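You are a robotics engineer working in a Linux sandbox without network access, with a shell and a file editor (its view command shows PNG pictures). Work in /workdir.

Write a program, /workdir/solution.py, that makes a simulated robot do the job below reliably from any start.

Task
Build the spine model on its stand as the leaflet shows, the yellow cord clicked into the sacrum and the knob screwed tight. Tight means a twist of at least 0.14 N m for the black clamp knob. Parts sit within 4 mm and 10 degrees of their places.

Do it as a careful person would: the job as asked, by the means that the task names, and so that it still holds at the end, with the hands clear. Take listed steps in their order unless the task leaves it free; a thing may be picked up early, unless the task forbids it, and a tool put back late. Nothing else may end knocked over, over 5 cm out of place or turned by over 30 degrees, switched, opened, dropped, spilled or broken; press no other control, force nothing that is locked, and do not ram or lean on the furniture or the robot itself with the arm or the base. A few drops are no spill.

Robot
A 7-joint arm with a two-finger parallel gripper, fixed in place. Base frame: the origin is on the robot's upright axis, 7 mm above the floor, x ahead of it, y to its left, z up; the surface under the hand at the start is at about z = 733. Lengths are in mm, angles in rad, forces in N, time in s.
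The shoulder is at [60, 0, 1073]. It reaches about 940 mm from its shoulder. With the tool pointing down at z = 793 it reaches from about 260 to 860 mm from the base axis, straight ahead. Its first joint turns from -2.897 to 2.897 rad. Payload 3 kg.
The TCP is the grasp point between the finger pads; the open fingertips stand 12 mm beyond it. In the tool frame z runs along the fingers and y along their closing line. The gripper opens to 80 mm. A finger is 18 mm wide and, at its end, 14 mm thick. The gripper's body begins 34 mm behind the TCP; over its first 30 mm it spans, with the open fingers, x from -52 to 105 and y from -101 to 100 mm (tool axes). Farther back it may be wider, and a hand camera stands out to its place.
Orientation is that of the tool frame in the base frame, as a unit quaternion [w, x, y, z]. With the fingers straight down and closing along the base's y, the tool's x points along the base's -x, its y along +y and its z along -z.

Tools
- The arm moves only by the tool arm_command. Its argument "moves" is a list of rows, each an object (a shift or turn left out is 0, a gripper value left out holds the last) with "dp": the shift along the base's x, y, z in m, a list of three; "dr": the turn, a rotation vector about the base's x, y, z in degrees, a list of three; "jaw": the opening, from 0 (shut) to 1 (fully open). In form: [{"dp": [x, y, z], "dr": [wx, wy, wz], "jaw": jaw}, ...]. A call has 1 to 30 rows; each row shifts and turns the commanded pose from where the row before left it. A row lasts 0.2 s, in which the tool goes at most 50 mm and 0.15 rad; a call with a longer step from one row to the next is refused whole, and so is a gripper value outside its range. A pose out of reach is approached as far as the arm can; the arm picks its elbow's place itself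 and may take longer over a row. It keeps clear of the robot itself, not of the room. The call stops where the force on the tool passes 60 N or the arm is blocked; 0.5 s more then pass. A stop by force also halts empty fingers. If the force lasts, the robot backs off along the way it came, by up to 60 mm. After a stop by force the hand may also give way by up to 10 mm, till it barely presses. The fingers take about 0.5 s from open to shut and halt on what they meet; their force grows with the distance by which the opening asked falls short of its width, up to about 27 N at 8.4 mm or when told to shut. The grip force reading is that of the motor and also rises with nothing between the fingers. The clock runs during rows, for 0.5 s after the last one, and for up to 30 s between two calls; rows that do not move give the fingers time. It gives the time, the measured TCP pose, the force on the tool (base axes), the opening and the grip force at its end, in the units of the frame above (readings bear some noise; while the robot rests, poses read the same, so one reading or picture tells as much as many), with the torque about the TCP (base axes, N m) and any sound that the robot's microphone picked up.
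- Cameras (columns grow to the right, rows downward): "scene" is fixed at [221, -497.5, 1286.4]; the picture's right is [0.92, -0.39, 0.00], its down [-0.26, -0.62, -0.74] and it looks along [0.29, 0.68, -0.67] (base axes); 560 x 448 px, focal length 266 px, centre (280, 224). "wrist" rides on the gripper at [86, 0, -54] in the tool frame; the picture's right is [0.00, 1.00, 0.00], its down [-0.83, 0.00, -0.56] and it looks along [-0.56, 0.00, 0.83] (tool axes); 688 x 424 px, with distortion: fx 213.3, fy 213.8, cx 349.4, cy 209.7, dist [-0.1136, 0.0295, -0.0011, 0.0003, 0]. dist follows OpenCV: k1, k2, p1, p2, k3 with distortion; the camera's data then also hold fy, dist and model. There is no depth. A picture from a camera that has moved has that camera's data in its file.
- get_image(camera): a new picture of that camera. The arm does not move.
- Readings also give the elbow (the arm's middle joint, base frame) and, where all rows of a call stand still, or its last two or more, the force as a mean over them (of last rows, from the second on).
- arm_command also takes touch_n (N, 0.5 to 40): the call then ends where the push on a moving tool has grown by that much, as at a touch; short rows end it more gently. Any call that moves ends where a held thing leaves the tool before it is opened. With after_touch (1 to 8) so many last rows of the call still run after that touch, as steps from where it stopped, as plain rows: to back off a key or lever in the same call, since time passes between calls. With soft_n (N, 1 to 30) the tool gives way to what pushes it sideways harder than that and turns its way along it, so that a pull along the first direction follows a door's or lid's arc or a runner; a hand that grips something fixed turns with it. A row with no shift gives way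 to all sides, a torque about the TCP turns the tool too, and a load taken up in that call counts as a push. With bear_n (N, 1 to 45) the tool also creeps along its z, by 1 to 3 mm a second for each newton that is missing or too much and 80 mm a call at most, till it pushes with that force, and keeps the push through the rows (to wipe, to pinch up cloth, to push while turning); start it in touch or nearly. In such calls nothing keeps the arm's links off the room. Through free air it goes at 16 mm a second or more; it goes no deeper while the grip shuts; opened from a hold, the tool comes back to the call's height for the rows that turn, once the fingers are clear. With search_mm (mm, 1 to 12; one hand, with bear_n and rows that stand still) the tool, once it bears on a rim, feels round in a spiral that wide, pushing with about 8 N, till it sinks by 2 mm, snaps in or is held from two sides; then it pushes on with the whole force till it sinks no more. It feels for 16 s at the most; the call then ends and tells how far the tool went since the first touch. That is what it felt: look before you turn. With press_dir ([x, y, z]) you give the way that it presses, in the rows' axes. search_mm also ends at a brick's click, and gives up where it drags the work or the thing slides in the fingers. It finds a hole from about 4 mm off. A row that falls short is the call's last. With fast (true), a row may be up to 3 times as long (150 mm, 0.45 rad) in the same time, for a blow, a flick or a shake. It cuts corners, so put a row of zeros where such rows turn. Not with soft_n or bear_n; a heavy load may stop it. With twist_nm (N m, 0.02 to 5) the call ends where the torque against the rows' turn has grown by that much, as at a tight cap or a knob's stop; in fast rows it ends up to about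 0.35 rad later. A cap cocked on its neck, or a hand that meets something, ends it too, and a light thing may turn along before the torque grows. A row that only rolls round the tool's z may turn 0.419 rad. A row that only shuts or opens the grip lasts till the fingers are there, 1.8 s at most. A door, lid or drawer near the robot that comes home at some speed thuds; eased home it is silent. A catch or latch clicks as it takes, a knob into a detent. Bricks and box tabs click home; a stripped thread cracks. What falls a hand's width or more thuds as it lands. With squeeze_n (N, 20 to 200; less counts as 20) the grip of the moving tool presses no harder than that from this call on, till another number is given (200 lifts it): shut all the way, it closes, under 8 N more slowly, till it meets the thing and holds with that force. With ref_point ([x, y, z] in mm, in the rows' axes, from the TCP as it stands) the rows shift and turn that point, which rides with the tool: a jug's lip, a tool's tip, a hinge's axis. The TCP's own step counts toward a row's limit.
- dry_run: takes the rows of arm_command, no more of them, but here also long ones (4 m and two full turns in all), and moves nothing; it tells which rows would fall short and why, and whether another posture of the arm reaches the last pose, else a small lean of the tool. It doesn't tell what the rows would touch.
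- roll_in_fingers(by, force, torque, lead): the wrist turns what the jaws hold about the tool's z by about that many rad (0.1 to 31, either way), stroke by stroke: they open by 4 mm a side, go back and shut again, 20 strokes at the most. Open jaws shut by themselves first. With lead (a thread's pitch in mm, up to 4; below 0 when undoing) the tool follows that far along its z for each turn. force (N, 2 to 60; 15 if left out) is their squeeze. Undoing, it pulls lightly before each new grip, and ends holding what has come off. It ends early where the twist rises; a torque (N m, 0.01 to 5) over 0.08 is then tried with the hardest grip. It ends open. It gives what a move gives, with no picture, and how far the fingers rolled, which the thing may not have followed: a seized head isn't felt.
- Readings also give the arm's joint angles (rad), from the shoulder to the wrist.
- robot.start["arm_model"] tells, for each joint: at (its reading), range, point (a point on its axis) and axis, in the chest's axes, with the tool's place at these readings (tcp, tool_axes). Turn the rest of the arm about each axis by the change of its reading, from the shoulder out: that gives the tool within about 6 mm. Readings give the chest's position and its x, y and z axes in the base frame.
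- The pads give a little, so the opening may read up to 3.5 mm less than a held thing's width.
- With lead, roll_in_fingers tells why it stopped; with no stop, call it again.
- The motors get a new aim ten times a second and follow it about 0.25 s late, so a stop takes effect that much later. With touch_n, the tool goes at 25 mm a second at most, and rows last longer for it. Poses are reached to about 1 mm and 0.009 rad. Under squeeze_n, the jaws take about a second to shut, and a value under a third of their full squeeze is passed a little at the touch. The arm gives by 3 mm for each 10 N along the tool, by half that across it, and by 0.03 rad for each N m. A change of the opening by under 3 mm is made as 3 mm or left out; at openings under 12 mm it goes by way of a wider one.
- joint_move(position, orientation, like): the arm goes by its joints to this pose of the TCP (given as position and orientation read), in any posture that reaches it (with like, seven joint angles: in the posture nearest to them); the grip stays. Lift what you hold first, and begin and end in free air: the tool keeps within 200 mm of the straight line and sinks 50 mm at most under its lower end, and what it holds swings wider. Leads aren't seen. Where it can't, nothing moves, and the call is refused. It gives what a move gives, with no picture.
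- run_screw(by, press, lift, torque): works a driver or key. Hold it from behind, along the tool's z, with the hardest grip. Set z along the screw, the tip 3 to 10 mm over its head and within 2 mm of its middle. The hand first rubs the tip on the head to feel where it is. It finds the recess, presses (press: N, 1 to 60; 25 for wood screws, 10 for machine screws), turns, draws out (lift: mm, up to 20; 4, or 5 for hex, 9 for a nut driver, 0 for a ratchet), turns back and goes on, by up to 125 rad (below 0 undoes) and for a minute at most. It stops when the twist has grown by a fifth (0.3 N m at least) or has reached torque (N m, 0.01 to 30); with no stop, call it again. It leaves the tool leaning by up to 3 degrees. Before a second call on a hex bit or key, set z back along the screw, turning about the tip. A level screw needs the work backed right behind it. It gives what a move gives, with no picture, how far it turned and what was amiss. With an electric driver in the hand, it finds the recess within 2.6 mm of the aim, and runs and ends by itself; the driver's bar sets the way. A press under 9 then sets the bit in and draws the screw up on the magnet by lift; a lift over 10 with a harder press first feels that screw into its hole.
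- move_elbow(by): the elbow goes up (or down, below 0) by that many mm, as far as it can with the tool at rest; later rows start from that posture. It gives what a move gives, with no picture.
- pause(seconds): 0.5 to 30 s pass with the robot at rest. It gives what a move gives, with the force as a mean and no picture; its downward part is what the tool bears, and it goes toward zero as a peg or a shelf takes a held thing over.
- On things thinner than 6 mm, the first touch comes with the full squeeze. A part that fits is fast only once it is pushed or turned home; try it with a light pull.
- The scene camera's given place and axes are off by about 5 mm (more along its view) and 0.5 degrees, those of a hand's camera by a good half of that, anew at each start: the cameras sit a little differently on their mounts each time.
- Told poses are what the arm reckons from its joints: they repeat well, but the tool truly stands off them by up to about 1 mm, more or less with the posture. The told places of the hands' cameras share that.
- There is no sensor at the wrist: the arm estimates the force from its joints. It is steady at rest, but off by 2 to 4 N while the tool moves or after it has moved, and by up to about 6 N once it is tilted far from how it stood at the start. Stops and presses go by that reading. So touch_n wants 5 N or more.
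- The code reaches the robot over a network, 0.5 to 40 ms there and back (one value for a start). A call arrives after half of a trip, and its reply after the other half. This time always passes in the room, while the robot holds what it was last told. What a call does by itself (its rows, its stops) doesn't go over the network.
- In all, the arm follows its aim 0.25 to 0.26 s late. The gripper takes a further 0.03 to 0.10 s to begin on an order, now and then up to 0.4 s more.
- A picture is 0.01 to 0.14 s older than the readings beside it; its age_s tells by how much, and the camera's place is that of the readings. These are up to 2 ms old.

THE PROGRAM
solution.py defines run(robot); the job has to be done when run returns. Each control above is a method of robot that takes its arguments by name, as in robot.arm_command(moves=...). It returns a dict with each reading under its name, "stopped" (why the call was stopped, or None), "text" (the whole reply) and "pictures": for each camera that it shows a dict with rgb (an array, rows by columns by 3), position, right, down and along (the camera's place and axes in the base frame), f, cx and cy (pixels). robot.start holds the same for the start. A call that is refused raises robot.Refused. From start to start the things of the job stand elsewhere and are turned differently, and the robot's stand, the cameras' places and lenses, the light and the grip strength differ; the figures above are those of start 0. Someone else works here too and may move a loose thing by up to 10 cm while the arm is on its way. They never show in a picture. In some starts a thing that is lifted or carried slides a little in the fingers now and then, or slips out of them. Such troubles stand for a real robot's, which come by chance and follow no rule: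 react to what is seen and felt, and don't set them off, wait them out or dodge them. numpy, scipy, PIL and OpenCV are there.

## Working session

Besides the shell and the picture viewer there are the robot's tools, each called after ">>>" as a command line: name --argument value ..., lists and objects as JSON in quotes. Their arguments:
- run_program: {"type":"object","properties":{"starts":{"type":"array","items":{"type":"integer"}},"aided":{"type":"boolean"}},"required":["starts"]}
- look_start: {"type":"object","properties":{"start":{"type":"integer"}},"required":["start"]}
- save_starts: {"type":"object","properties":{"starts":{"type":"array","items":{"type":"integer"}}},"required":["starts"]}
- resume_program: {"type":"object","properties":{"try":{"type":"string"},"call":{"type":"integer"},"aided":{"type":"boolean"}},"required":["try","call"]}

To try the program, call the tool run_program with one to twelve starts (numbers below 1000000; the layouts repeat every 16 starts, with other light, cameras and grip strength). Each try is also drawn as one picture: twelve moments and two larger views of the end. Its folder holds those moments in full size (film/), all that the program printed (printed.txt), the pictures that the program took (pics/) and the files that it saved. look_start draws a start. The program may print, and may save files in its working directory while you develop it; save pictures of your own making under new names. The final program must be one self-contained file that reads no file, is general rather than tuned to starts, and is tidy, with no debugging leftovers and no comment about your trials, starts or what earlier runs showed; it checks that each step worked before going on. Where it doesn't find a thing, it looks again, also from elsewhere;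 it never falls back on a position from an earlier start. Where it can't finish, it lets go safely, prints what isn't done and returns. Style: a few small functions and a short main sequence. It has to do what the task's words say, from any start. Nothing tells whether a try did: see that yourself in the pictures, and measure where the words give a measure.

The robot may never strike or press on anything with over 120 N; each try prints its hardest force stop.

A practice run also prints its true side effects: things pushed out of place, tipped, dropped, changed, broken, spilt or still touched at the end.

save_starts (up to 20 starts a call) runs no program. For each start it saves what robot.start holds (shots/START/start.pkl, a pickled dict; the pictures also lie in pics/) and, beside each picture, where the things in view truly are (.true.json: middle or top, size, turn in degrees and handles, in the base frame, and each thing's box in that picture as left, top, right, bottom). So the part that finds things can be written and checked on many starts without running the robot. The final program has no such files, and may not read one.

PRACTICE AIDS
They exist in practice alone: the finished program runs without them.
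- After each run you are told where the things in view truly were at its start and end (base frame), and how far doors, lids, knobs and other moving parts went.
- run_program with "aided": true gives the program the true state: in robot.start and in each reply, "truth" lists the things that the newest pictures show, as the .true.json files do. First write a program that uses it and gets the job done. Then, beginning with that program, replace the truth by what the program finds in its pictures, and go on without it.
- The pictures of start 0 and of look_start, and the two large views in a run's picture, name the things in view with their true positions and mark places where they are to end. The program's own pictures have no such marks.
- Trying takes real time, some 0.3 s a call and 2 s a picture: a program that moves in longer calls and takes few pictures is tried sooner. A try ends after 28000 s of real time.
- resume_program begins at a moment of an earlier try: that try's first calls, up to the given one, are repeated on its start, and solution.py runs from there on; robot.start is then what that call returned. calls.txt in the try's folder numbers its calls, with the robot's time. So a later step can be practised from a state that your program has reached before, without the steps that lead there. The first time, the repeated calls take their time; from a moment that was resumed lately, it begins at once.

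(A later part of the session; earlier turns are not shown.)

```bash
cd /workdir && (nohup python3 td4.py 047 > /tmp/td4.txt 2>&1 &) ; cat src/a_head.py src/b_kin.py src/d_arm.py x12.py
```

```text
"""Build the spine model: sacrum, cord, six discs and six vertebrae in turn, then the knob.

Lengths are in mm and angles in degrees (joint angles in rad). Poses are 4 x 4 matrices.
A part's frame sits in the middle of its top face, on its rod hole, with y toward the cord.
Sizes are those of the nominal kit; the kit's scale and the table's height are measured.
"""
from collections import Counter
from contextlib import contextmanager
from copy import copy
from dataclasses import dataclass, field, replace
from itertools import combinations, cycle, product

import cv2
import numpy as np
from scipy import ndimage
from scipy.optimize import least_squares
from scipy.spatial.transform import Rotation

# The leaflet's steps 2 to 16.
ORDER = ["sacrum", "cord", "grey disc", "L5", "red disc", "L4", "grey disc", "L3",
         "grey disc", "L2", "grey disc", "L1", "grey disc", "T12", "knob"]
HEIGHT = {"sacrum": 50.0, "cord": 242.0, "disc": 10.0, "vertebra": 26.0, "knob": 18.0, "stand": 16.0}
COLOUR = {"grey disc": "grey", "red disc": "red", "cord": "yellow", "knob": "dark"}  # all else is bone
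OVAL = {"grey disc": (22.7, 15.9), "red disc": (22.7, 15.9), "sacrum": (28.0, 18.5),
        "L5": (27.1, 18.0), "L4": (25.8, 17.4), "L3": (24.5, 17.0), "L2": (23.2, 16.6),
        "L1": (21.9, 16.3), "T12": (20.6, 16.0), "vertebra": (25.0, 17.0), "knob": (13.7, 13.7),
        "cord": (5.0, 5.0)}
# The vertebrae's tips as log colours against the bone: red, orange, green, blue, purple, black.
VERTEBRAE = {"L5": (0.85, 0.1), "L4": (0.48, -0.5), "L3": (-0.65, -0.35), "L2": (-0.5, 0.63),
             "L1": (0.26, 0.73), "T12": (-0.07, 0.16)}
ROD_HEIGHT, ROD_RADIUS = 294.0, 3.0
CORD_LENGTH, CORD_RADIUS, CORD_OFFSET, SOCKET_DEPTH = 230.0, 5.0, 28.0, 28.0
UP = np.array([0.0, 0.0, 1.0])


class Trouble(Exception):
    """A step did not work out."""


# ---------------------------------------------------------------- geometry

def turn(axis, degrees):
    return Rotation.from_euler(axis, degrees, degrees=True).as_matrix()


def pose_of(position, rotation):
    pose = np.eye(4)
    pose[:3, :3], pose[:3, 3] = rotation, position
    return pose


def upright(position, yaw):
    return pose_of(position, turn("z", yaw))


def hand_pose(position, yaw, lean=0.0):
    """Fingers down, the camera looking toward yaw; a positive lean raises the camera."""
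    return pose_of(position, turn("z", yaw) @ turn("y", 180 + lean))


def shifted(pose, shift):
    return pose_of(pose[:3, 3] + shift, pose[:3, :3])


def place(pose, points):
    return np.asarray(points, float) @ pose[:3, :3].T + pose[:3, 3]


def bearing(vector):
    return np.degrees(np.arctan2(vector[1], vector[0]))


def wrap(angle, period=360.0):
    return (angle + period / 2) % period - period / 2


def unit(vectors):
    return vectors / np.maximum(np.linalg.norm(vectors, axis=-1, keepdims=True), 1e-9)


def apart(a, b):
    """Horizontal distance."""
    return float(np.hypot(a[0] - b[0], a[1] - b[1]))


def circle(count):
    angles = np.arange(count) * 2 * np.pi / count
    return np.stack([np.cos(angles), np.sin(angles), 0 * angles], -1)


def difference(start, goal):
    """Shift and rotation vector from one pose to another, also for stacks of poses."""
    rotation = goal[..., :3, :3] @ np.swapaxes(start[..., :3, :3], -1, -2)
    return goal[..., :3, 3] - start[..., :3, 3], Rotation.from_matrix(rotation).as_rotvec()


def poses_between(start, goal, count):
    shift, twist = difference(start, goal)
    return np.array([pose_of(start[:3, 3] + shift * t,
                             Rotation.from_rotvec(twist * t).as_matrix() @ start[:3, :3])
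                     for t in np.linspace(0, 1, count)])


# ---------------------------------------------------------------- the arm's shape

# Per joint: link length, offset and twist, then the sign and zero of its reading.
CHAIN = [(0, 0, 0, 1, 0), (0, 0, -90, 1, 0), (0, 316, 90, 1, 0), (82.5, 0, 90, -1, 0),
         (-82.5, 384, -90, 1, 0), (0, 0, 90, -1, np.pi), (88, 207, 90, 1, np.pi)]
LINKS = [pose_of(turn("x", twist) @ [length, 0, offset], turn("x", twist))
         for length, offset, twist, _, _ in CHAIN]
# Balls (x, y, z, radius) that cover the elbow, the forearm, the wrist and the hand.
BALLS = {
    3: [(0, 0, -55, 75), (0, 0, 55, 75), (-82, 70, 0, 72)],
    4: [(0, 0, -280, 70), (0, 0, -220, 68), (0, 50, -180, 58), (0, 80, -130, 48),
        (0, 88, -90, 48), (0, 92, -50, 48), (0, 80, 0, 62), (0, 30, 0, 62)],
    5: [(0, 0, 8, 60), (45, 0, 0, 56), (88, 35, 0, 54), (88, -15, 0, 54)],
    6: [(0, 0, -175, 50), (0, 0, -135, 50), (0, -62, -122, 30),
        (40, 0, -100, 14), (62, 0, -100, 14), (84, 0, -95, 16)]
       + [(x, y, z, radius) for y in (-8, 8) for x, z, radius in ((88, -78, 24), (84, -62, 16))]
       + [(-38, y, z, 14) for y in (-8, 8) for z in (-59, -80, -100)]
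       + [(x, y, -44, 10) for x in (-9, 9) for y in range(-91, 92, 14)]
       + [(0, y, z, 19) for y in range(-84, 85, 21) for z in (-62, -82)],
}


def finger_balls(opening):
    return [(0, side * (opening / 2 + out), z, radius) for side in (-1, 1)
            for out, z, radius in ((7, 3, 9), (12, -10, 11), (18, -24, 12))]


class Chain:
    """Kinematics of the arm, for many sets of joint angles at once."""

    def __init__(self, start):
        model = start["arm_model"]
        chest = pose_of(start["chest position"], np.array(start["chest axes"]).T)
        self.shoulder = place(chest, model["point"][0])
        self.low, self.high = (np.array(model["range"]) + [0.06, -0.06]).T
        self.floor = self.shoulder[2] - 333  # the table's top, give or take a centimetre
        self.low[3] = 0.56   # the elbow stays a little short of stretched
        self.high[5] = 2.45  # and the hand clear of the forearm

    def frames(self, joints):
        frame, frames = upright(self.shoulder, 0), []
        for link, (*_, sign, zero), reading in zip(LINKS, CHAIN, joints.T):
            angle = sign * reading + zero
            spin = np.tile(np.eye(4), (len(joints), 1, 1))
            spin[:, 0, 0] = spin[:, 1, 1] = np.cos(angle)
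            spin[:, 1, 0], spin[:, 0, 1] = np.sin(angle), -np.sin(angle)
            frame = frame @ link @ spin
            frames.append(frame)
        return np.stack(frames, 1)

    def solve(self, joints, goals, rounds=8, swivel=1.0):
        """The joint angles nearest to the given ones at the goals, and which got there."""
        freedom, signs = np.array([1, 1, swivel, 1, 1, 1, 1])[:, None], np.array(CHAIN)[:, 3:4]
        for _ in range(rounds):
            frames = self.frames(joints)
            shift, twist = difference(frames[:, 6], goals)
            error = np.hstack([shift / 1000, twist])
            reached = np.abs(error).max(1) < 5e-4
            if reached.all():
                break
            axes, levers = frames[:, :, :3, 2] * signs, frames[:, 6:, :3, 3] - frames[:, :, :3, 3]
            effect = np.concatenate([np.cross(axes, levers / 1000), axes], -1)
            normal = np.swapaxes(effect, 1, 2) @ (freedom * effect) + 1e-6 * np.eye(6)
            step = ((freedom * effect) @ np.linalg.solve(normal, error[..., None]))[..., 0]
            step /= np.maximum(1, np.abs(step).max(1, keepdims=True) / 0.35)
            joints = np.clip(joints + step, self.low, self.high)
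        return joints, reached

    def postures(self, goal, swivels):
        """Joint angles that reach a pose, with the elbow swung aside by these amounts."""
        azimuth = np.radians(bearing(goal[:3, 3] - self.shoulder))
        roll = azimuth - np.radians(bearing(goal[:3, 1]) - 90)
        middle = (self.low[6] + self.high[6]) / 2
        roll = middle + wrap(roll - middle, 2 * np.pi)
        seeds = np.array([[azimuth - 0.7 * s, 0.5, s, 1.7, 0, 0.9, roll] for s in swivels])
        joints, reached = self.solve(seeds, goal, rounds=25, swivel=0.0)
        return joints[reached]

    def follow(self, joints, paths):
        """Joint angles along paths of poses, and which paths can be followed."""
        steps, possible = [], True
        for goals in np.swapaxes(paths, 0, 1):
            joints, reached = self.solve(joints, goals)
            possible = possible & reached
            steps.append(joints)
        return np.stack(steps, 1), possible

    def clearance(self, joints, posts, carried):
        """Per set of joint angles, the least gap to upright posts (x, y, radius, top) or from arm to table."""
        frames = self.frames(joints)
        centres, radii = [], []
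        for link, balls in BALLS.items():
            balls = np.array(balls + carried if link == 6 else balls, float)
            centres.append(np.einsum("nij,kj->nki", frames[:, link, :3, :3], balls[:, :3])
                           + frames[:, link, None, :3, 3])
            radii.append(balls[:, 3] + (8 if link < 6 else 0))
        x, y, z = np.concatenate(centres, 1).astype(np.float32).transpose(2, 0, 1)[..., None]
        posts = np.asarray(posts, np.float32)
        aside = np.maximum(np.sqrt((x - posts[:, 0]) ** 2 + (y - posts[:, 1]) ** 2) - posts[:, 2], 0)
        gaps = np.sqrt((aside ** 2 + np.maximum(z - posts[:, 3], 0) ** 2).min(-1))
        radii = np.concatenate(radii)
        return (np.where(radii > 45, np.minimum(gaps, z[..., 0] - self.floor), gaps) - radii).min(1)


# ---------------------------------------------------------------- the robot

class Arm:
    """The robot's controls, with its newest readings."""

    def __init__(self, robot):
        self.robot, self.chain = robot, Chain(robot.start)
        self.mount, self.sounds = np.eye(4), ""
        self.load = []  # balls that cover the held part
        self.note(robot.start)

    def note(self, reply):
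        w, x, y, z = reply["orientation"]
        self.pose = pose_of(reply["position"], Rotation.from_quat([x, y, z, w]).as_matrix())
        self.joints, self.opening = np.array(reply["joint angles"]), reply["gripper_width"]
        self.sounds += str(reply.get("heard", ""))
        self.reply = reply
        return reply

    def send(self, rows, **options):
        return self.note(self.robot.arm_command(moves=rows, **options))

    def line(self, goal, step=40.0, radians=0.14, **options):
        """Move straight to a pose, so far each row; tells whether nothing stopped the move."""
        shift, twist = difference(self.pose, goal)
        count = 1 + int(max(np.linalg.norm(shift) / step, np.linalg.norm(twist) / radians))
        row = {"dp": (shift / count / 1000).tolist(), "dr": np.degrees(twist / count).tolist()}
        return not any(self.send([row] * min(30, count - done), **options)["stopped"]
                       for done in range(0, count, 30))

    def shift(self, by, step=40.0, **options):
        return self.line(shifted(self.pose, by), step, **options)

    def settle(self, goal, point=(0, 0, 0), within=0.35, rounds=5):
        """Bring a point that rides with the tool exactly over its place at the goal."""
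        self.line(goal, 20)
        for done in range(rounds):
            miss = (place(goal, point) - place(self.pose, point)) * [1, 1, done < 2]
            askew = np.degrees(np.linalg.norm(difference(self.pose, goal)[1])) > 0.6
            if np.linalg.norm(miss * [1, 1, 0.5]) < within and not askew:
                break
            self.line(goal if askew else shifted(self.pose, miss))

    def swing(self, goal, joints, halvings=3):
        """Move by the joints, in shorter legs where the robot finds no way at once."""
        x, y, z, w = Rotation.from_matrix(goal[:3, :3]).as_quat().tolist()
        try:
            return not self.note(self.robot.joint_move(
                position=goal[:3, 3].tolist(), orientation=[w, x, y, z], like=joints.tolist()))["stopped"]
        except self.robot.Refused as refusal:
            log('REFUSED', refusal, goal[:3, 3], joints)
            if not halvings:
                return self.line(goal, touch_n=12)
        half = (self.joints + joints) / 2
        via = self.chain.frames(half[None])[0, 6]
        via[2, 3] = max(via[2, 3], min(self.pose[2, 3], goal[2, 3]))
        return self.swing(via, half, halvings - 1) and self.swing(goal, joints, halvings - 1)

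    def roll(self, degrees, step=23.0, **options):
        """Turn the hand clockwise about its own axis; tells whether nothing stopped it."""
        count = 1 + int(abs(degrees) / step)
        return not self.send([{"dr": (self.pose[:3, 2] * degrees / count).tolist()}] * count, **options)["stopped"]

    def jaws(self, opening):
        self.send([{"jaw": float(np.clip(opening / 80, 0, 1))}])

    def picture(self):
        data = self.robot.get_image(camera="wrist")["pictures"]["wrist"]
        return Picture(data, self.pose, self.opening, self.mount)


import traceback as _tb
_run=run
def run(robot):
    try: _run(robot)
    except Exception:
        log('CRASH',_tb.format_exc()); print('CRASH',_tb.format_exc()[-200:])
    Arm(robot).picture()
```

```bash
cd /workdir && cat src/c_vis.py
```

```text
# ---------------------------------------------------------------- pictures

class Picture:
    """A hand camera picture in log colours: red over green, blue over green, brightness."""

    def __init__(self, data, tool, opening, mount):
        self.data, self.tool, self.mount = data, tool, mount
        axes = np.array([data["right"], data["down"], data["along"]], float).T
        self.told = pose_of(data["position"], axes)
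        rgb = cv2.GaussianBlur(np.asarray(data["rgb"], np.float32), (0, 0), 0.6)
        self.grey = rgb.mean(-1)
        red, green, blue = np.log(rgb + 4).transpose(2, 0, 1)
        self.colour = np.dstack([red - green, blue - green, (red + green + blue) / 3])
        self.rgb = rgb
        self.free = np.ones_like(self.grey)  # 0 where the view is blocked
        self.hide_hand(opening)

    @property
    def camera(self):
        """The camera's pose, corrected by the error of its mount as far as it is known."""
        return self.told @ self.mount

    def hide(self, corners):
        cv2.fillConvexPoly(self.free, cv2.convexHull(self.project(corners).astype(np.int32)), 0)

    def hide_hand(self, opening):
        self.free[int(self.project(place(self.tool, [20, 0, -31]))[1]):] = 0
        for side in (-1, 1):
            self.hide(place(self.tool, [(x, side * (opening / 2 + out), z) for x in (-13, 13)
                                        for out, z in ((-2, 15), (19, 15), (36, -15), (36, -34), (-2, -34))]))

    def without(self, posts, level):
        """A copy that leaves out upright posts (x, y, radius, top) as far as they stand over a level."""
        other = copy(self)
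        other.free = self.free.copy()
        for x, y, radius, top in posts:
            if top > level + 8:
                levels = np.linspace(level, min(top, self.camera[2, 3] - 30), 6)
                other.hide(np.vstack([circle(8) * (radius + 2) + [x, y, z] for z in levels]))
        return other

    def project(self, points):
        camera, data = self.camera, self.data
        local = (np.asarray(points, float) - camera[:3, 3]) @ camera[:3, :3]
        x, y = np.moveaxis(np.clip(local[..., :2] / np.maximum(local[..., 2:], 1), -4, 4), -1, 0)
        k1, k2, p1, p2, k3 = data["dist"]
        r2 = x * x + y * y
        gain = 1 + r2 * (k1 + r2 * (k2 + r2 * k3))
        u = x * gain + 2 * p1 * x * y + p2 * (r2 + 2 * x * x)
        v = y * gain + 2 * p2 * x * y + p1 * (r2 + 2 * y * y)
        return np.stack([data["f"] * u + data["cx"], data["fy"] * v + data["cy"]], -1)

    def rays(self, mask):
        """Directions in the room of a few hundred of a mask's pixels."""
        data, pixels = self.data, np.argwhere(mask * self.free)[:, None, ::-1] * 1.0
        if not len(pixels):
            return np.empty((0, 3))
        lens = np.array([[data["f"], 0, data["cx"]], [0, data["fy"], data["cy"]], [0, 0, 1]])
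        flat = cv2.undistortPointsIter(pixels[::1 + len(pixels) // 900], lens, np.array(data["dist"]),
                                       None, None, (cv2.TERM_CRITERIA_COUNT, 30, 0))
        return unit(np.insert(flat[:, 0], 2, 1, axis=1) @ self.camera[:3, :3].T)

    def sample(self, image, points):
        """An image's values at rows of points in the room, and which of those are in view."""
        pixels = self.project(points).astype(np.float32)
        values = cv2.remap(image, pixels, None, cv2.INTER_CUBIC, borderMode=cv2.BORDER_REPLICATE)
        return values, cv2.remap(self.free, pixels, None, cv2.INTER_NEAREST) > 0


class Grid:
    """A level square of points, to look at pictures from straight above."""

    def __init__(self, centre, half, step):
        self.step = step
        ticks = np.arange(-round(half / step), round(half / step) + 1) * step
        x, y = np.meshgrid(ticks, ticks)
        self.points = np.dstack([x, y, 0 * x]) + centre
        self.radius = np.hypot(x, y)

    def merge(self, pictures, images, favour=8):
        """The mean of one image per picture, in favour of the steepest views."""
        total, weights = 0.0, 1e-9
        for picture, image in zip(pictures, images):
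            values, seen = picture.sample(image.astype(np.float32), self.points)
            weight = seen * np.abs(unit(picture.camera[:3, 3] - self.points)[..., 2]) ** favour
            total, weights = total + values * weight, weights + weight
        return total / weights

    def ring_mean(self, values, inner, outer):
        """At each point, the mean of the values between two distances from it."""
        distance = Grid(np.zeros(3), outer, self.step).radius
        ring = (distance >= inner) & (distance < outer)
        return cv2.filter2D(values, -1, ring / ring.sum())


def colour_mask(picture, table, name, shade=0.12):
    """Where a picture has the named colour; colours are judged against the table's nearby."""
    colour = (picture.colour - table).astype(np.float32)
    bare = np.linalg.norm(cv2.blur(colour, (3, 3))[..., :2], axis=-1) < 0.085
    if name == "table":
        return bare
    nearby = cv2.blur(colour * (bare * picture.free)[..., None], (121, 121)) + UP * 1e-3 * np.median(colour[..., 2])
    red, blue, light = colour.transpose(2, 0, 1) - nearby.transpose(2, 0, 1) / (
        cv2.blur(bare * picture.free, (121, 121)) + 1e-3)
    masks = {"bone": (red > 0.12) & (red < 0.5) & (red - blue > 0.05) & (blue > -0.3) & (light > -shade),
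             "grey": (blue > 0.06) & (blue - red > -0.01) & (light > -shade),
             "red": (red > 0.55) & (red + blue / 3 > 0.5),
             "yellow": (blue < -0.35) & (red > 0.12) & (red < 0.6),
             "dark": (light < np.minimum(3 * (blue - red), -0.15)) & (red + blue - light > 0.35) & (red < 0.4)}
    return masks[name]


def filled(mask, area):
    """The mask without its holes of less than that many cells."""
    labels, _ = ndimage.label(~mask)
    return mask | (np.bincount(labels.ravel()) < area)[labels]


def largest(mask):
    labels, count = ndimage.label(mask)
    if not count:
        raise Trouble("the pictures do not show what was looked for")
    return labels == 1 + np.argmax(np.bincount(labels.ravel())[1:])


def blobs(grid, mask, least=9.0):
    """Middle, inner radius and area of each patch that is thicker than a bone's spurs; twice where two touch."""
    depth = ndimage.distance_transform_edt(filled(mask, 170 / grid.step ** 2)) * grid.step
    cores, _ = ndimage.label(depth >= least)
    distance, nearest = ndimage.distance_transform_edt(cores == 0, return_indices=True)
    labels = cores[tuple(nearest)] * (distance * grid.step < least)
    for cells in ndimage.value_indices(labels, ignore_value=0).values():
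        points, depths = grid.points[cells], depth[cells]
        for share in (0, 0.8):
            radius, spread = depths.max(), np.linalg.norm(points - points[depths.argmax()], axis=1)
            if radius > share * depth[cells].max():
                yield points[(depths > radius - 2.5) & (spread < 25)].mean(0), radius, len(points) * grid.step ** 2
            depths = depths * (spread > 35)


def find_hole(picture, guess, reach, radius=3.7):
    """The middle of the dark hole in a level face near the guess, or None."""
    grid = Grid(guess, reach + radius + 6, 0.25)
    grey, seen = picture.sample(picture.grey, grid.points)
    inner = grid.ring_mean(grey, 0, radius - 0.7)
    outer, square = (grid.ring_mean(image, radius + 1, radius + 4) for image in (grey, grey ** 2))
    score = (outer - inner - np.sqrt(np.maximum(square - outer ** 2, 0))) / (outer + 1)
    best = np.unravel_index(np.argmax(score * seen * (grid.radius <= reach)), score.shape)
    if score[best] < 0.08 or not seen[best] or grid.radius[best] > reach:
        return None
    darkness = np.clip(((outer[best] - grey) / (outer[best] - inner[best]) - 0.3) / 0.3, 0, 1)
    centre = grid.points[best]
    for _ in range(3):
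        weight = darkness * (np.linalg.norm(grid.points - centre, axis=-1) < radius + 1.3)
        centre = np.tensordot(weight, grid.points, 2) / weight.sum()
    return centre


def edge_profiles(picture, points, normals, offsets):
    """How sharply the colour changes at these offsets across an outline; 0 where hidden."""
    lines = points[:, None] + normals[:, None] * np.asarray(offsets)[:, None]
    per_mm = np.linalg.norm(picture.project(points + normals) - picture.project(points), axis=-1)
    half = (normals * 0.7 / np.maximum(per_mm, 0.1)[:, None])[:, None]
    (inner, seen), (outer, also) = (picture.sample(picture.rgb, lines + s * half) for s in (-1, 1))
    return np.linalg.norm(inner - outer, axis=-1) * (seen & also).all(1, keepdims=True)


def outline_score(pictures, model, values):
    """How much of an edge there is, on average, along a model's outline."""
    return np.mean([np.sqrt(edge_profiles(picture, *model(values, picture), [0.0])).mean()
                    for picture in pictures])


def fit_outline(pictures, model, values, free, reaches=(3.0, 1.5, 1.0)):
    """Adjust the free values till the model's outline lies on the edges in the pictures.

    Returns the values and the share of the visible outline that found its edge."""
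    values = np.array(values, float)

    def changed(numbers):
        trial = values.copy()
        trial[free] = numbers
        return trial

    def misses(numbers):
        return np.concatenate([
            ((picture.project(model(changed(numbers), picture)[0]) - pixels) * across).sum(1)[found]
            for picture, (pixels, across, found, _) in zip(pictures, edges)])

    for reach in reaches:
        edges = [nearest_edges(picture, *model(values, picture), reach) for picture in pictures]
        if sum(found.sum() for _, _, found, _ in edges) < 12:
            return values, 0.0
        result = least_squares(misses, values[free], loss="cauchy", f_scale=0.4, x_scale="jac",
                               max_nfev=12)
        values = changed(result.x)
    return values, (np.abs(result.fun) < 0.8).sum() / sum(seen.sum() for *_, seen in edges)


def nearest_edges(picture, points, normals, reach):
    """The strongest edge across each point of an outline, as pixels and pixel normals."""
    pixel_size = np.linalg.norm(points - picture.camera[:3, 3], axis=1).min() / picture.data["f"]
    offsets = np.linspace(-1, 1, 41) * max(reach, 1.5 * pixel_size)
    profiles = ndimage.gaussian_filter1d(edge_profiles(picture, points, normals, offsets), 1.5)
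    best, seen = profiles.argmax(1), profiles.max(1) > 0
    found = (profiles.max(1) > 4) & (best > 0) & (best < len(offsets) - 1)
    along = np.gradient(picture.project(points), axis=0)
    return (picture.project(points + normals * offsets[best, None]),
            unit(along[:, ::-1] * [1, -1]), found, seen)


def flat_model(points, normals, height=0.0):
    """A level outline, its near side that much lower; values: x, y, z, yaw and scale."""
    def model(values, picture):
        pose = upright(values[:3], values[3])
        rim, outward = place(pose, points * values[4]), normals @ pose[:3, :3].T
        near = ((picture.camera[:3, 3] - rim) * outward).sum(1) > 0
        return rim - np.outer(near, UP) * height * values[4], outward
    return model


def oval_model(name, height=0.0):
    """A part's top face or, given its height, its silhouette, which is all that the black knob shows."""
    wide, deep = OVAL[name]
    return flat_model(circle(72) * [wide, deep, 0], unit(circle(72) * [deep, wide, 0]),
                      HEIGHT[name] if name == "knob" else height)


def plate_model():
    """The stand's rounded plate, about the foot of its rod."""
    rim = circle(120) * 110
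    core = np.clip(rim, [-50, -45, 0], [50, 45, 0])
    return flat_model(core + 25 * unit(rim - core) + [0, 10, 0], unit(rim - core), 13.0)


def pole_model(radius, depths):
    """A pole's end and its flanks at these depths; values: its tip, and its two slopes."""
    def model(values, picture):
        axis = values[:3] - np.outer(depths, [values[3], values[4], 1.0])
        facing = turn("z", bearing(values[:3] - picture.camera[:3, 3]) - 90)
        side, end = np.tile(facing[:, 0], (len(depths), 1)), circle(24)[2:11] @ facing.T
        return (np.vstack([axis[::-1] + radius * side, values[:3] + 2.5 * end, axis - radius * side]),
                np.vstack([side, end, -side]))
    return model


def best_fit(pictures, model, trials):
    return max(map(np.array, trials), key=lambda values: outline_score(pictures, model, values))


def fit_pole(pictures, guess, radius, depths, free):
    """The tip and slopes of the pole that ends near the guess, and the share of edges found."""
    model, end = pole_model(radius, depths), pole_model(radius, [])
    values = best_fit(pictures, model, ([*at, 0, 0] for at in Grid(guess, 8, 0.8).points.reshape(-1, 3)))
    values, _ = fit_outline(pictures, model, values, free, (1.5, 1.0))
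    levels = np.arange(-7, 12.1, 0.25)
    scores = np.array([outline_score(pictures, end, values + [0, 0, z, 0, 0]) for z in levels])
    values[2] += levels[np.argmax(scores[:-20] - np.maximum(scores[10:-10], scores[20:]))]
    return fit_outline(pictures, model, values, free, (0.8,))
```

```bash
cd /workdir && cat src/e_bench.py
```

```text
# ---------------------------------------------------------------- what is on the table

@dataclass(eq=False)
class Part:
    name: str
    at: np.ndarray
    yaw: float = 0.0
    tilt: float = 0.0  # about its x: -90 or 90 on its side, -180 upside down, any other if it leans

    @property
    def kind(self):
        return kind_of(self.name)

    @property
    def posture(self):
        return self.kind, "leaning" if self.tilt % 90 else self.tilt

    @property
    def pose(self):
        return pose_of(self.at, turn("z", self.yaw) @ turn("x", self.tilt))


def kind_of(name):
    return "vertebra" if name in VERTEBRAE else name.split()[-1]


# Upright posts (x, y, radius, top) that cover a part, in its own frame.
POSTS = {"disc": [(-8, 0, 17, 0), (8, 0, 17, 0)], "knob": [(0, 0, 15, 0)],
         "vertebra": [(-9, 0, 19, 0), (9, 0, 19, 0), (-32, 31, 10, -3), (32, 31, 10, -3),
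                      (-16, 36, 5, 5), (16, 36, 5, 5), (0, 28, 22, -3), (0, 53, 9, -3)],
         "sacrum": [(0, 10, 33, 0), (-35, 9, 18, 0), (35, 9, 18, 0)],
         "cord": [(0, 0, 7, 0), (0, 0, 12, -190), (0, 0, 48, -228)],
         "stand": [(x, y, 26, 0) for x in range(-50, 51, 25) for y in range(-35, 56, 30)]}
# Balls (x, y, z, radius) that cover a part, in its own frame.
BODY = {"disc": [(x, 0, -5, 17) for x in (-8, 8)], "knob": [(0, 0, -9, 16)],
        "vertebra": [(x, y, -12, 22) for x, y in ((-9, 0), (9, 0), (-24, 30), (24, 30), (0, 42))],
        "sacrum": [(x, 10, -25, 33) for x in (-24, 0, 24)],
        "cord": [(0, 0, -z, 8) for z in range(0, 231, 10)]}
# For a part on its side: its tilt, how high its middle is, and how much longer than it is it may look.
LYING = {"vertebra": (90, 18, 19), "sacrum": (-90, 28, 19), "knob": (-90, 14, 6), "disc": (90, 16, 10)}


def gap_between(posts, others):
    return (np.linalg.norm(posts[:, None, :2] - others[:, :2], axis=-1) - posts[:, 2:3] - others[:, 2]).min()


@dataclass(eq=False)
class Bench:
    """All that is known about the table."""
    colour: np.ndarray
    z: float
    scale: float = 1.0
    outline: np.ndarray = None                  # of the table's open top
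    fixed: list = field(default_factory=list)   # posts for the leaflet, the walls and the cord's holder
    loose: list = field(default_factory=list)   # parts that lie about
    built: list = field(default_factory=list)   # names of the parts on the stand
    tried: list = field(default_factory=list)   # the tool's poses where it has gone for a part in vain
    stand: Part = None                          # its frame is at the rod's foot
    tip: np.ndarray = None                      # of the rod
    rod_offset: tuple = (0, 0)                  # from where the plate's outline puts the rod
    socket_offset: np.ndarray = None            # of the cord's socket, in the stand's frame

    @property
    def socket(self):
        return place(self.stand.pose, self.socket_offset)

    def balanced(self, picture):
        """A picture's red, green and blue, scaled so that the table is grey."""
        return (picture.rgb / np.exp([self.colour[0], 0, self.colour[1]])).transpose(2, 0, 1)

    def height(self, name):
        return HEIGHT[kind_of(name)] * self.scale

    def length(self, name):
        return CORD_LENGTH * self.scale if name == "cord" else self.height(name)

    def stack_top(self):
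        return self.stand.at[2] + sum(self.height(name) for name in self.built if name != "cord")

    def seat(self, name):
        """The next part as it is to sit on the stand."""
        if name == "cord":
            return Part(name, self.socket + UP * (CORD_LENGTH - SOCKET_DEPTH) * self.scale)
        return Part(name, np.append(self.tip[:2], self.stack_top() + self.height(name)), self.stand.yaw)

    def inside(self, point):
        """How far a point is within the table's open top."""
        return cv2.pointPolygonTest(self.outline, (float(point[0]), float(point[1])), True)

    def missing(self):
        """The kinds of which fewer parts are known than are still needed."""
        return Counter(map(kind_of, ORDER[len(self.built):])) - Counter(part.kind for part in self.loose)

    def middle(self, part):
        return place(part.pose, (0, 11 * self.scale * (part.name == "sacrum"), -self.length(part.name) / 2))

    def centred(self, name, middle, yaw, tilt):
        return Part(name, middle - self.middle(Part(name, 0 * UP, yaw, tilt)), yaw, tilt)

    def ground(self, point):
        """The point under the given one on the table, or on the stand's plate."""
        x, y, _ = place(np.linalg.inv(self.stand.pose), point) / self.scale
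        return np.append(point[:2], self.stand.at[2] if abs(x) < 75 and abs(y - 10) < 70 else self.z)

    def standing(self, name, point):
        return Part(name, self.ground(point) + UP * self.height(name))

    def posts_of(self, part, shape=None):
        shape = np.array(BODY[part.kind] if part.tilt else shape or POSTS[part.kind]) * self.scale
        if part.tilt:
            return np.insert(place(part.pose, shape[:, :3]) + UP * shape[:, 3:], 2, shape[:, 3], axis=1)
        return np.insert(place(part.pose, shape[:, [0, 1, 3]]), 2, shape[:, 2], axis=1)

    def model_posts(self):
        stack = (self.stack_top() - self.stand.at[2]) / self.scale
        model = [(0, 0, ROD_RADIUS, ROD_HEIGHT - HEIGHT["stand"])]
        if self.built:
            model += [(x, y, r, HEIGHT["sacrum"]) for x, y, r, _ in POSTS["sacrum"]]
        if "cord" in self.built:
            model.append((0, CORD_OFFSET, CORD_RADIUS, 252))
        if "L5" in self.built:
            model += [(x, y, r, stack + top) for x, y, r, top in POSTS["vertebra"]]
        return self.posts_of(self.stand, model)

    def without_model(self, picture):
        """A copy of a picture that leaves out the rod and what is on it."""
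        foot = replace(self, built=self.built[:1])
        return picture.without(foot.model_posts(), self.stand.at[2]).without(self.model_posts(), foot.stack_top())

    def posts(self, without=None):
        return np.vstack([*self.fixed, self.model_posts(),
                          *(self.posts_of(part) for part in [self.stand, *self.loose] if part is not without)])

    def propped(self, part):
        """Whether a part is so close to something else that it may lean on it."""
        return gap_between(self.posts_of(part), self.posts(without=part)) < 0


def shows(bench, pictures, part, roughly=False):
    """Whether a part's colour, if in the hand's shadow, is seen where it should be; roughly, any but the table's."""
    points = np.outer(range(10, 180, 5), -UP) if part.name == "cord" else circle(24) * 10 - UP * 0.8 * bench.length(part.name)
    votes = 0
    for picture in pictures:
        mask = colour_mask(picture, bench.colour, COLOUR.get(part.name, "bone"), 0.2 if part.name == "sacrum" else 0.6)
        if roughly:
            mask |= ~colour_mask(picture, bench.colour, "table") | colour_mask(picture, bench.colour, "dark")
        values, seen = picture.sample(mask * 1.0, [place(part.pose, points)])
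        votes += (values - 0.45)[seen].sum()
    log('shows', part.name, round(votes, 1))
    return votes >= 0


def top_mask(bench, pictures, grid, name, shade=0.12):
    return grid.merge(pictures, [colour_mask(p, bench.colour, name, shade) for p in pictures]) > 0.5


def map_table(bench, pictures, grid):
    """Find the table's outline, and fence off the leaflet and what lies beyond the far edges."""
    bare = ndimage.binary_opening(top_mask(bench, pictures, grid, "table"), iterations=2)
    top = largest(ndimage.binary_fill_holes(ndimage.binary_closing(bare, iterations=4)))
    gap = 45 / grid.step
    top |= ndimage.distance_transform_edt(ndimage.distance_transform_edt(~top) < gap) > gap
    contours, _ = cv2.findContours(top.astype(np.uint8), cv2.RETR_EXTERNAL, cv2.CHAIN_APPROX_NONE)
    columns, rows = max(contours, key=len)[:, 0].T
    bench.outline = grid.points[rows, columns, :2].astype(np.float32)
    corners = cv2.boxPoints(cv2.minAreaRect(bench.outline))
    middle, far = corners.mean(0), 2e4
    bench.fixed = leaflet_posts(bench, corners)
    for edge in (corners + np.roll(corners, 1, axis=0)) / 2:
        outward = unit(edge - middle)
        if outward @ edge > 0:
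            bench.fixed.append((*(edge + outward * (far + 15)), far, bench.z + far))


def leaflet_posts(bench, corners):
    """The leaflet cuts a notch into the table's outline and leans back from its front edge."""
    notch = np.array([point for point in bench.outline
                      if cv2.pointPolygonTest(corners, point.tolist(), True) > 50])
    if len(notch) < 60:
        raise Trouble("the leaflet is not to be seen")
    best = []
    for yaw in bearing(notch.mean(0)) + np.arange(-50, 51):
        local = notch @ turn("z", yaw)[:2, :2]
        near = np.abs(local[:, 0, None] - local[::5, 0]) < 4
        edge = local[near[:, near.sum(0).argmax()]]
        if len(edge) > len(best):
            best, axes = edge, turn("z", yaw)[:2, :2]
    front, ends = np.median(best[:, 0]), (best[:, 1].min() + 15, best[:, 1].max() - 15)
    return [(*axes @ (front + 22 + back, side), 25, bench.z + min(1.85 * (back + 15), 270))
            for back in range(0, 141, 20) for side in np.linspace(*ends, 13)]


def spot_parts(bench, pictures, centre, half):
    """Rough places of the discs and bones in a square of the table; a large bone may be of either kind."""
    def spot(name, level, areas, least=12, on_end=False):
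        grid = Grid([centre[0], centre[1], bench.z + level], half, 2.0)
        mask = top_mask(bench, pictures, grid, COLOUR.get(name, "bone"), 0.45 if on_end else 0.12)
        if on_end:  # then its coloured tip hides its middle
            mask = ndimage.binary_closing(mask, iterations=6) & ~top_mask(bench, pictures, grid, "table")
        return [bench.standing(name, at) for at, radius, area in blobs(grid, mask, min(least, 9))
                if least < radius / bench.scale < 36 and areas[0] < area / bench.scale ** 2 < areas[1]
                and bench.inside(at) > 8 and apart(at, bench.tip) > 30]

    bones = ([] if bench.built else spot("sacrum", 38, (2200, 7000))) + spot("vertebra", 24, (700, 4500))
    discs, fallen = [], spot("vertebra", 24, (700, 3500), on_end=True)
    for name in "grey disc", "red disc":
        discs += spot(name, 9, (500, 2600))
        fallen += spot(name, 18, (220, 900), 3)
    return bones + discs + [part for part in fallen
                            if bench.inside(part.at) > 40 and all(apart(part.at, bone.at) > 62 for bone in bones)]


def views_of(pictures, point, margin=25, steepness=0.45):
    """The pictures that show a point and what is round it, the steepest view first."""
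    def steep(picture):
        return unit(picture.camera[:3, 3] - point)[2]
    return sorted((p for p in pictures if steep(p) > steepness
                   and p.sample(p.grey, [point + circle(8) * margin])[1].all()), key=steep, reverse=True)


def locate(bench, picture, part, reach=8.0):
    """The exact pose of a part that lies flat near where it is believed to be, or None."""
    scale = bench.scale
    if part.kind == "knob":
        values, share = fit_outline([picture], oval_model("knob"), [*part.at, 0, scale], [0, 1], (6, 3, 1.5))
        log('knob', share)
        return Part(part.name, values[:3], part.yaw) if share > 0.6 else None
    if part.kind == "sacrum":
        return locate_sacrum(bench, picture, part, reach)
    hole = find_hole(picture, part.at, reach, 3.7 * scale)
    if hole is None:
        return None
    fits = []
    for name in VERTEBRAE if part.kind == "vertebra" else [part.name]:
        start = best_fit([picture], oval_model(name), ([*hole, yaw, scale] for yaw in range(0, 180, 6)))
        fits.append((outline_score([picture], oval_model(name), start), name, start))
    _, name, start = max(fits)
    values, share = fit_outline([picture], oval_model(name), start, [0, 1, 3, 4], (2.0, 1.0))
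    if share < 0.45 or abs(values[4] / scale - 1) > 0.12 or apart(values, hole) > 3:
        return None
    found = Part(name, (values[:3] + hole) / 2, values[3])
    return tell_vertebra(bench, picture, found, values[4]) if part.kind == "vertebra" else found


def patch_mean(bench, picture, image, pose, xs, ys, z=0):
    return picture.sample(image, place(pose, np.array([list(product(xs, ys, [z]))]) * bench.scale))[0][0].mean(0)


def tell_vertebra(bench, picture, part, size):
    """Turn a vertebra's frame toward its arch, and name it by its width and its tip's colour."""
    def mean_over(image, yaw, *patch):
        return patch_mean(bench, picture, image, upright(part.at, yaw), *patch)

    bone = colour_mask(picture, bench.colour, "bone").astype(np.float32)
    yaw = max((part.yaw, part.yaw + 180), key=lambda y: mean_over(bone, y, (-13, 13), range(22, 37), -6))
    tip = (mean_over(picture.colour, yaw, (-1, 0, 1), range(42, 50), -8)
           - mean_over(picture.colour, yaw, (-13, 13), range(-5, 6)))[:2]
    seen = np.append(tip, OVAL[part.name][0] * size / bench.scale + 0.2)
    doubts = 0.12, 0.25, np.linalg.norm(picture.camera[:3, 3] - part.at) / 300
    name = min(VERTEBRAE, key=lambda n: np.linalg.norm((seen - (*VERTEBRAE[n], OVAL[n][0])) / doubts))
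    return Part(name, part.at, yaw)


def locate_sacrum(bench, picture, part, reach):
    """The sacrum by its wings and its two holes, of which the cord's socket is the wider."""
    scale = bench.scale
    first = find_hole(picture, part.at, reach + 8, 4.2 * scale)
    if first is None:
        return None
    round_it = (first + circle(72) * CORD_OFFSET * scale)[:, None]
    inner, outer = (picture.sample(picture.grey, round_it + circle(12) * r * scale)[0] for r in (3, 9))
    second = find_hole(picture, round_it[np.argmax(outer.min(1) - inner.max(1)), 0], 3, 4.6 * scale)
    if second is None:
        return None
    socket, hole = sorted((first, second), key=lambda at: np.divide(*(
        picture.sample(picture.grey, [at + circle(24) * r * scale])[0].mean() for r in (4.6, 9))))
    socket, hole = find_hole(picture, socket, 2, 5.6 * scale), find_hole(picture, hole, 2, 3.7 * scale)
    if socket is None or hole is None or abs(apart(socket, hole) / scale - CORD_OFFSET) > 3.5:
        return None
    found, bare = Part(part.name, hole, bearing(socket - hole) - 90), colour_mask(picture, bench.colour, "table") * 1.0
    wings = [patch_mean(bench, picture, bare, found.pose, (33 * side, 37 * side), (8, 11, 14), -15) for side in (-1, 1)]
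    return found if max(wings) < 0.4 else None


def locate_flat_cord(bench, picture, near):
    """The cord where it lies flat, by its silhouette from above, or None; its top is the tapered end."""
    def bluntness(direction):
        depth = (points @ direction).max() - points @ direction
        return (depth < 5).sum() / (depth < 35).sum()

    grid = Grid([*near[:2], bench.z + CORD_RADIUS * bench.scale], 270, 0.7)
    red, _, blue = bench.balanced(picture)
    tint = picture.sample(red - blue, grid.points)[0]
    mask = ndimage.binary_dilation(top_mask(bench, [picture], grid, "yellow"), iterations=3)
    mask &= tint > 0.6 * ndimage.maximum_filter(tint * mask, 31)
    if mask.sum() < 1000:
        return None
    points = grid.points[largest(mask)]
    axis = np.linalg.eigh(np.cov(points.T))[1][:, 2]
    along = (points - points.mean(0)) @ axis
    log('lying cord', np.ptp(along) - bench.length("cord"), bluntness(axis) / bluntness(-axis))
    if abs(np.ptp(along) - bench.length("cord")) > 8:
        return None
    middle = points.mean(0) + axis * (along.min() + along.max()) / 2
    return bench.centred("cord", middle, bearing(min(axis, -axis, key=bluntness)) - 90, -90)


def locate_lying(bench, picture, part):
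    """A part on its side, by its silhouette from above, or None.

    At its top the sacrum is wider, a vertebra narrower, and the knob is ribbed."""
    length, (tilt, height, excess) = bench.length(part.name), LYING[part.kind]
    grid = Grid(bench.ground(part.at) + UP * height * bench.scale, length + 40, 0.7)
    mask = top_mask(bench, [picture], grid, COLOUR.get(part.name, "bone")) & ~top_mask(bench, [picture], grid, "table")
    mask = ndimage.binary_opening(ndimage.binary_closing(mask, iterations=4), iterations=2)
    if not mask.any():
        return None
    mask &= largest(ndimage.distance_transform_edt(~mask) < (30 if part.kind == "vertebra" else 1))
    points, thickness = grid.points[mask], ndimage.distance_transform_edt(mask)[mask]
    reach = points @ circle(720).T
    narrowest, flattest = np.argmin(np.ptp(reach, axis=0)), np.argmax((reach > reach.max(0) - 2).sum(0))
    yaw = (flattest if part.kind == "vertebra" else narrowest) / 2 + 90
    x, y, _ = (points @ turn("z", yaw)).T
    weights = np.full(len(x), 1 if part.name == "sacrum" else -1)
    if part.name == "knob":
        left, right = picture.sample(picture.grey, [points + turn("z", yaw)[:, 0] * side for side in (-1, 1)])[0]
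        weights = np.abs(left - right) * (np.abs(x - x.mean()) < 9) * (np.abs(y - y.mean()) < length / 2 - 1.5)
    end = 20 if part.name == "sacrum" else 7
    log('lying', part.name, np.ptp(y) - length, np.ptp(x), weights[y < y.min() + end].sum(), weights[y > y.max() - end].sum())
    if weights[y < y.min() + end].sum() > weights[y > y.max() - end].sum():
        x, y, yaw = -x, -y, yaw + 180
    if not -8 < np.ptp(y) - length < excess:
        return None
    middle = [np.average(x, weights=thickness ** 8), (y.min() + y.max()) / 2, points[0, 2]]
    if part.kind == "vertebra" and np.diff(np.sort(x[np.abs(y - middle[1]) < 2.5])).max(initial=0) > 8:
        middle = [(x.min() + x.max()) / 2, middle[1], middle[2] + 25]  # its coloured tip is up: take it by that
    return bench.centred(part.name, turn("z", yaw) @ middle, yaw + 90 + tilt, tilt)


def locate_anyhow(bench, picture, part):
    """A part that leans in some unknown way, by the thickest spot of its colour, with y along it; or None."""
    grid = Grid(bench.ground(part.at) + UP * (5 + bench.height(part.name) / 2), 90, 1.0)
    mask = ndimage.binary_opening(top_mask(bench, [picture], grid, COLOUR.get(part.name, "bone")), iterations=2)
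    for middle, radius, _ in blobs(grid, mask):
        fenced_off = bench.inside(middle) < 8 or any(apart(middle, post) < post[2] - 20 for post in bench.fixed)
        if apart(middle, part.at) < 30 and radius < 36 and not fenced_off:
            points = grid.points[mask & (np.linalg.norm(grid.points - middle, axis=-1) < 45)] - middle
            axis = np.linalg.eigh(points.T @ points)[1][:, 2]
            return bench.centred(part.name, middle, bearing(axis * (points @ axis).mean()) - 90, 10)
    return None


def upside_down(bench, picture, part):
    """Whether a vertebra shows no lettering, the sacrum no notches by its socket, or the knob its bore."""
    def mean_over(xs, ys, image=picture.grey):
        return patch_mean(bench, picture, image, part.pose, xs, ys)

    if part.kind == "vertebra":
        log('letters', mean_over(range(-6, 7), range(-13, -7)) / mean_over((-12, 12), range(-8, 0)))
        return mean_over(range(-6, 7), range(-13, -7)) > 0.92 * mean_over((-12, 12), range(-8, 0))
    if part.kind == "sacrum":
        unlike_face = np.linalg.norm(picture.colour - mean_over((-12, 12), (0, 8), picture.colour), axis=-1)
        log('notch', mean_over((-16, -14, 14, 16), (19, 20, 21), unlike_face))
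        return mean_over((-16, -14, 14, 16), (19, 20, 21), unlike_face) < 0.25
    log('bore', mean_over((-1, 1), (-1, 1)) / mean_over((-6, 6), (-6, 6)))
    return part.kind == "knob" and abs(np.log(mean_over((-1, 1), (-1, 1)) / mean_over((-6, 6), (-6, 6)))) > 0.25


def examine(bench, picture, part):
    """The pose of a part, however it lies, in a picture from straight above it; or None."""
    guess, clear = bench.standing(part.name, bench.middle(part)), bench.without_model(picture)
    if part.name == "cord":
        return locate_flat_cord(bench, picture, guess.at)
    found, rough = locate(bench, picture, guess, 12), locate_anyhow(bench, clear, guess)
    if rough and not found:
        guess = bench.standing(part.name, bench.middle(rough))
        found = locate(bench, picture, guess, 12)
    if found and upside_down(bench, picture, found):
        found = Part(found.name, found.at - UP * bench.height(found.name), found.yaw + 180, -180)
    lying = (not found or abs(part.tilt) == 90) and locate_lying(bench, clear, guess)
    return lying or found or rough


def locate_in(bench, pictures, part, reach=8.0):
    for picture in views_of(pictures, part.at)[:3]:
        found = locate(bench, picture, part, reach)
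        if found:
            return found
    return None


def find_stand(bench, pictures, centre, half, free):
    """Fit the plate, the largest island on the table; its label tells which way it faces."""
    grid = Grid([centre[0], centre[1], bench.z + 12], half, 3.0)
    islands = [(radius, at) for at, radius, _ in blobs(grid, ~top_mask(bench, pictures, grid, "table"))
               if 52 < radius < 95 and bench.inside(at) > 50]
    if not islands:
        raise Trouble("the stand is not to be seen")
    middle = np.append(max(islands, key=lambda island: island[0])[1][:2], bench.z + bench.height("stand"))
    views, model = views_of(pictures, middle, 20), plate_model()
    label = np.array([[(x, y, 0) for x in range(54, 66, 2) for y in range(-25, 46, 3)]])

    def values_at(yaw, scale):
        return np.array([*place(upright(middle, yaw), [0, -10 * scale, 0]), yaw, scale])

    def lettering(values):
        points = place(upright(values[:3], values[3]), label * values[4])
        return sum((np.abs(np.diff(grey)) * seen[:, 1:]).mean()
                   for grey, seen in (view.sample(view.grey, points) for view in views[:3]))

    if not views:
        raise Trouble("the stand is not to be seen")
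    scales = (0.92, 0.96, 1.0, 1.04, 1.08) if 4 in free else (bench.scale,)
    values = best_fit(views[:1], model, (values_at(yaw, s) for yaw in range(0, 180, 5) for s in scales))
    values = max((values_at(values[3] + quarter, values[4]) for quarter in (0, 90, 180, 270)), key=lettering)
    values, share = fit_outline(views, model, values, free, (12, 6, 3, 2))
    if share < 0.4:
        raise Trouble("the stand's plate could not be measured")
    return values


def best_on_table(bench, grid, scores, least, name):
    """The named part at the best score on the table, or None."""
    for index in np.argsort(scores, axis=None)[::-1][:(scores > least).sum()]:
        at = grid.points.reshape(-1, 3)[index]
        if bench.inside(at) > 15:
            return Part(name, np.append(at[:2], bench.z + bench.height(name)))
    return None


def find_knob(bench, pictures, centre, half):
    grid = Grid([centre[0], centre[1], bench.z + 12], half, 2.0)
    dark, bare = (grid.merge(pictures, [colour_mask(p, bench.colour, name) for p in pictures])
                  for name in ("dark", "table"))
    scores = grid.ring_mean(dark, 0, 12) * grid.ring_mean(bare * (1 - dark), 20, 28)
    return best_on_table(bench, grid, scores, 0.55, "knob")


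def yellow_points(bench, pictures):
    """Points over the table that nearly all views agree to be yellow."""
    masks = [colour_mask(picture, bench.colour, "yellow") for picture in pictures]
    levels, rows = bench.z + np.arange(0, 260, 2.5), [[[0, 0, 0]] * 104]
    for picture, mask in zip(pictures, masks):
        eye = picture.camera[:3, 3]
        rows += [eye + np.outer(levels - eye[2], ray / ray[2]) for ray in picture.rays(mask) if ray[2] < -0.3]
    points, votes, against = np.array(rows), 0, 0
    for picture, mask in zip(pictures, masks):
        yellow, seen = picture.sample(ndimage.binary_dilation(mask) * 1.0, points)
        votes = votes + seen * yellow
        against = against + seen * (1 - yellow) * (np.linalg.norm(points - picture.camera[:3, 3], axis=-1) < 700)
    points = points[(votes > 2.5) & (against < votes / 3.5)]
    return points[[bench.inside(point) > -15 for point in points]]


def find_cord(bench, pictures):
    """The cord, upright in its holder or however it has fallen, as the longest yellow line; or None."""
    points, length = yellow_points(bench, pictures), bench.length("cord")

    def near_line(ends):
        return points[np.linalg.norm(np.cross(points - ends[0], unit(ends[1] - ends[0])), axis=1) < 12]

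    def cover(ends):
        return len(np.unique(near_line(ends) @ unit(ends[1] - ends[0]) // 20)) * len(near_line(ends))

    if len(points) < 30:
        return None
    line = near_line(max(combinations(points[::len(points) // 24], 2), key=cover))
    for _ in range(3):
        middle, axis = line.mean(0), np.linalg.eigh(np.cov(line.T))[1][:, 2]
        line = near_line((middle, middle + axis))
        line = line[np.abs((line - middle) @ axis) < 0.7 * length]
    ends = np.percentile((line - middle) @ axis, (0.5, 99.5))
    middle, tilt = middle + axis * ends.mean(), -np.degrees(np.arccos(axis[2]))
    log('line', len(points), len(line), np.ptp(ends), middle, tilt)
    if np.ptp(ends) < 0.45 * length:
        return None
    if abs(axis[2]) > 0.99:
        return Part("cord", np.append(middle[:2], bench.z + bench.height("cord")))
    return bench.centred("cord", middle, bearing(axis) - 90, tilt)
```

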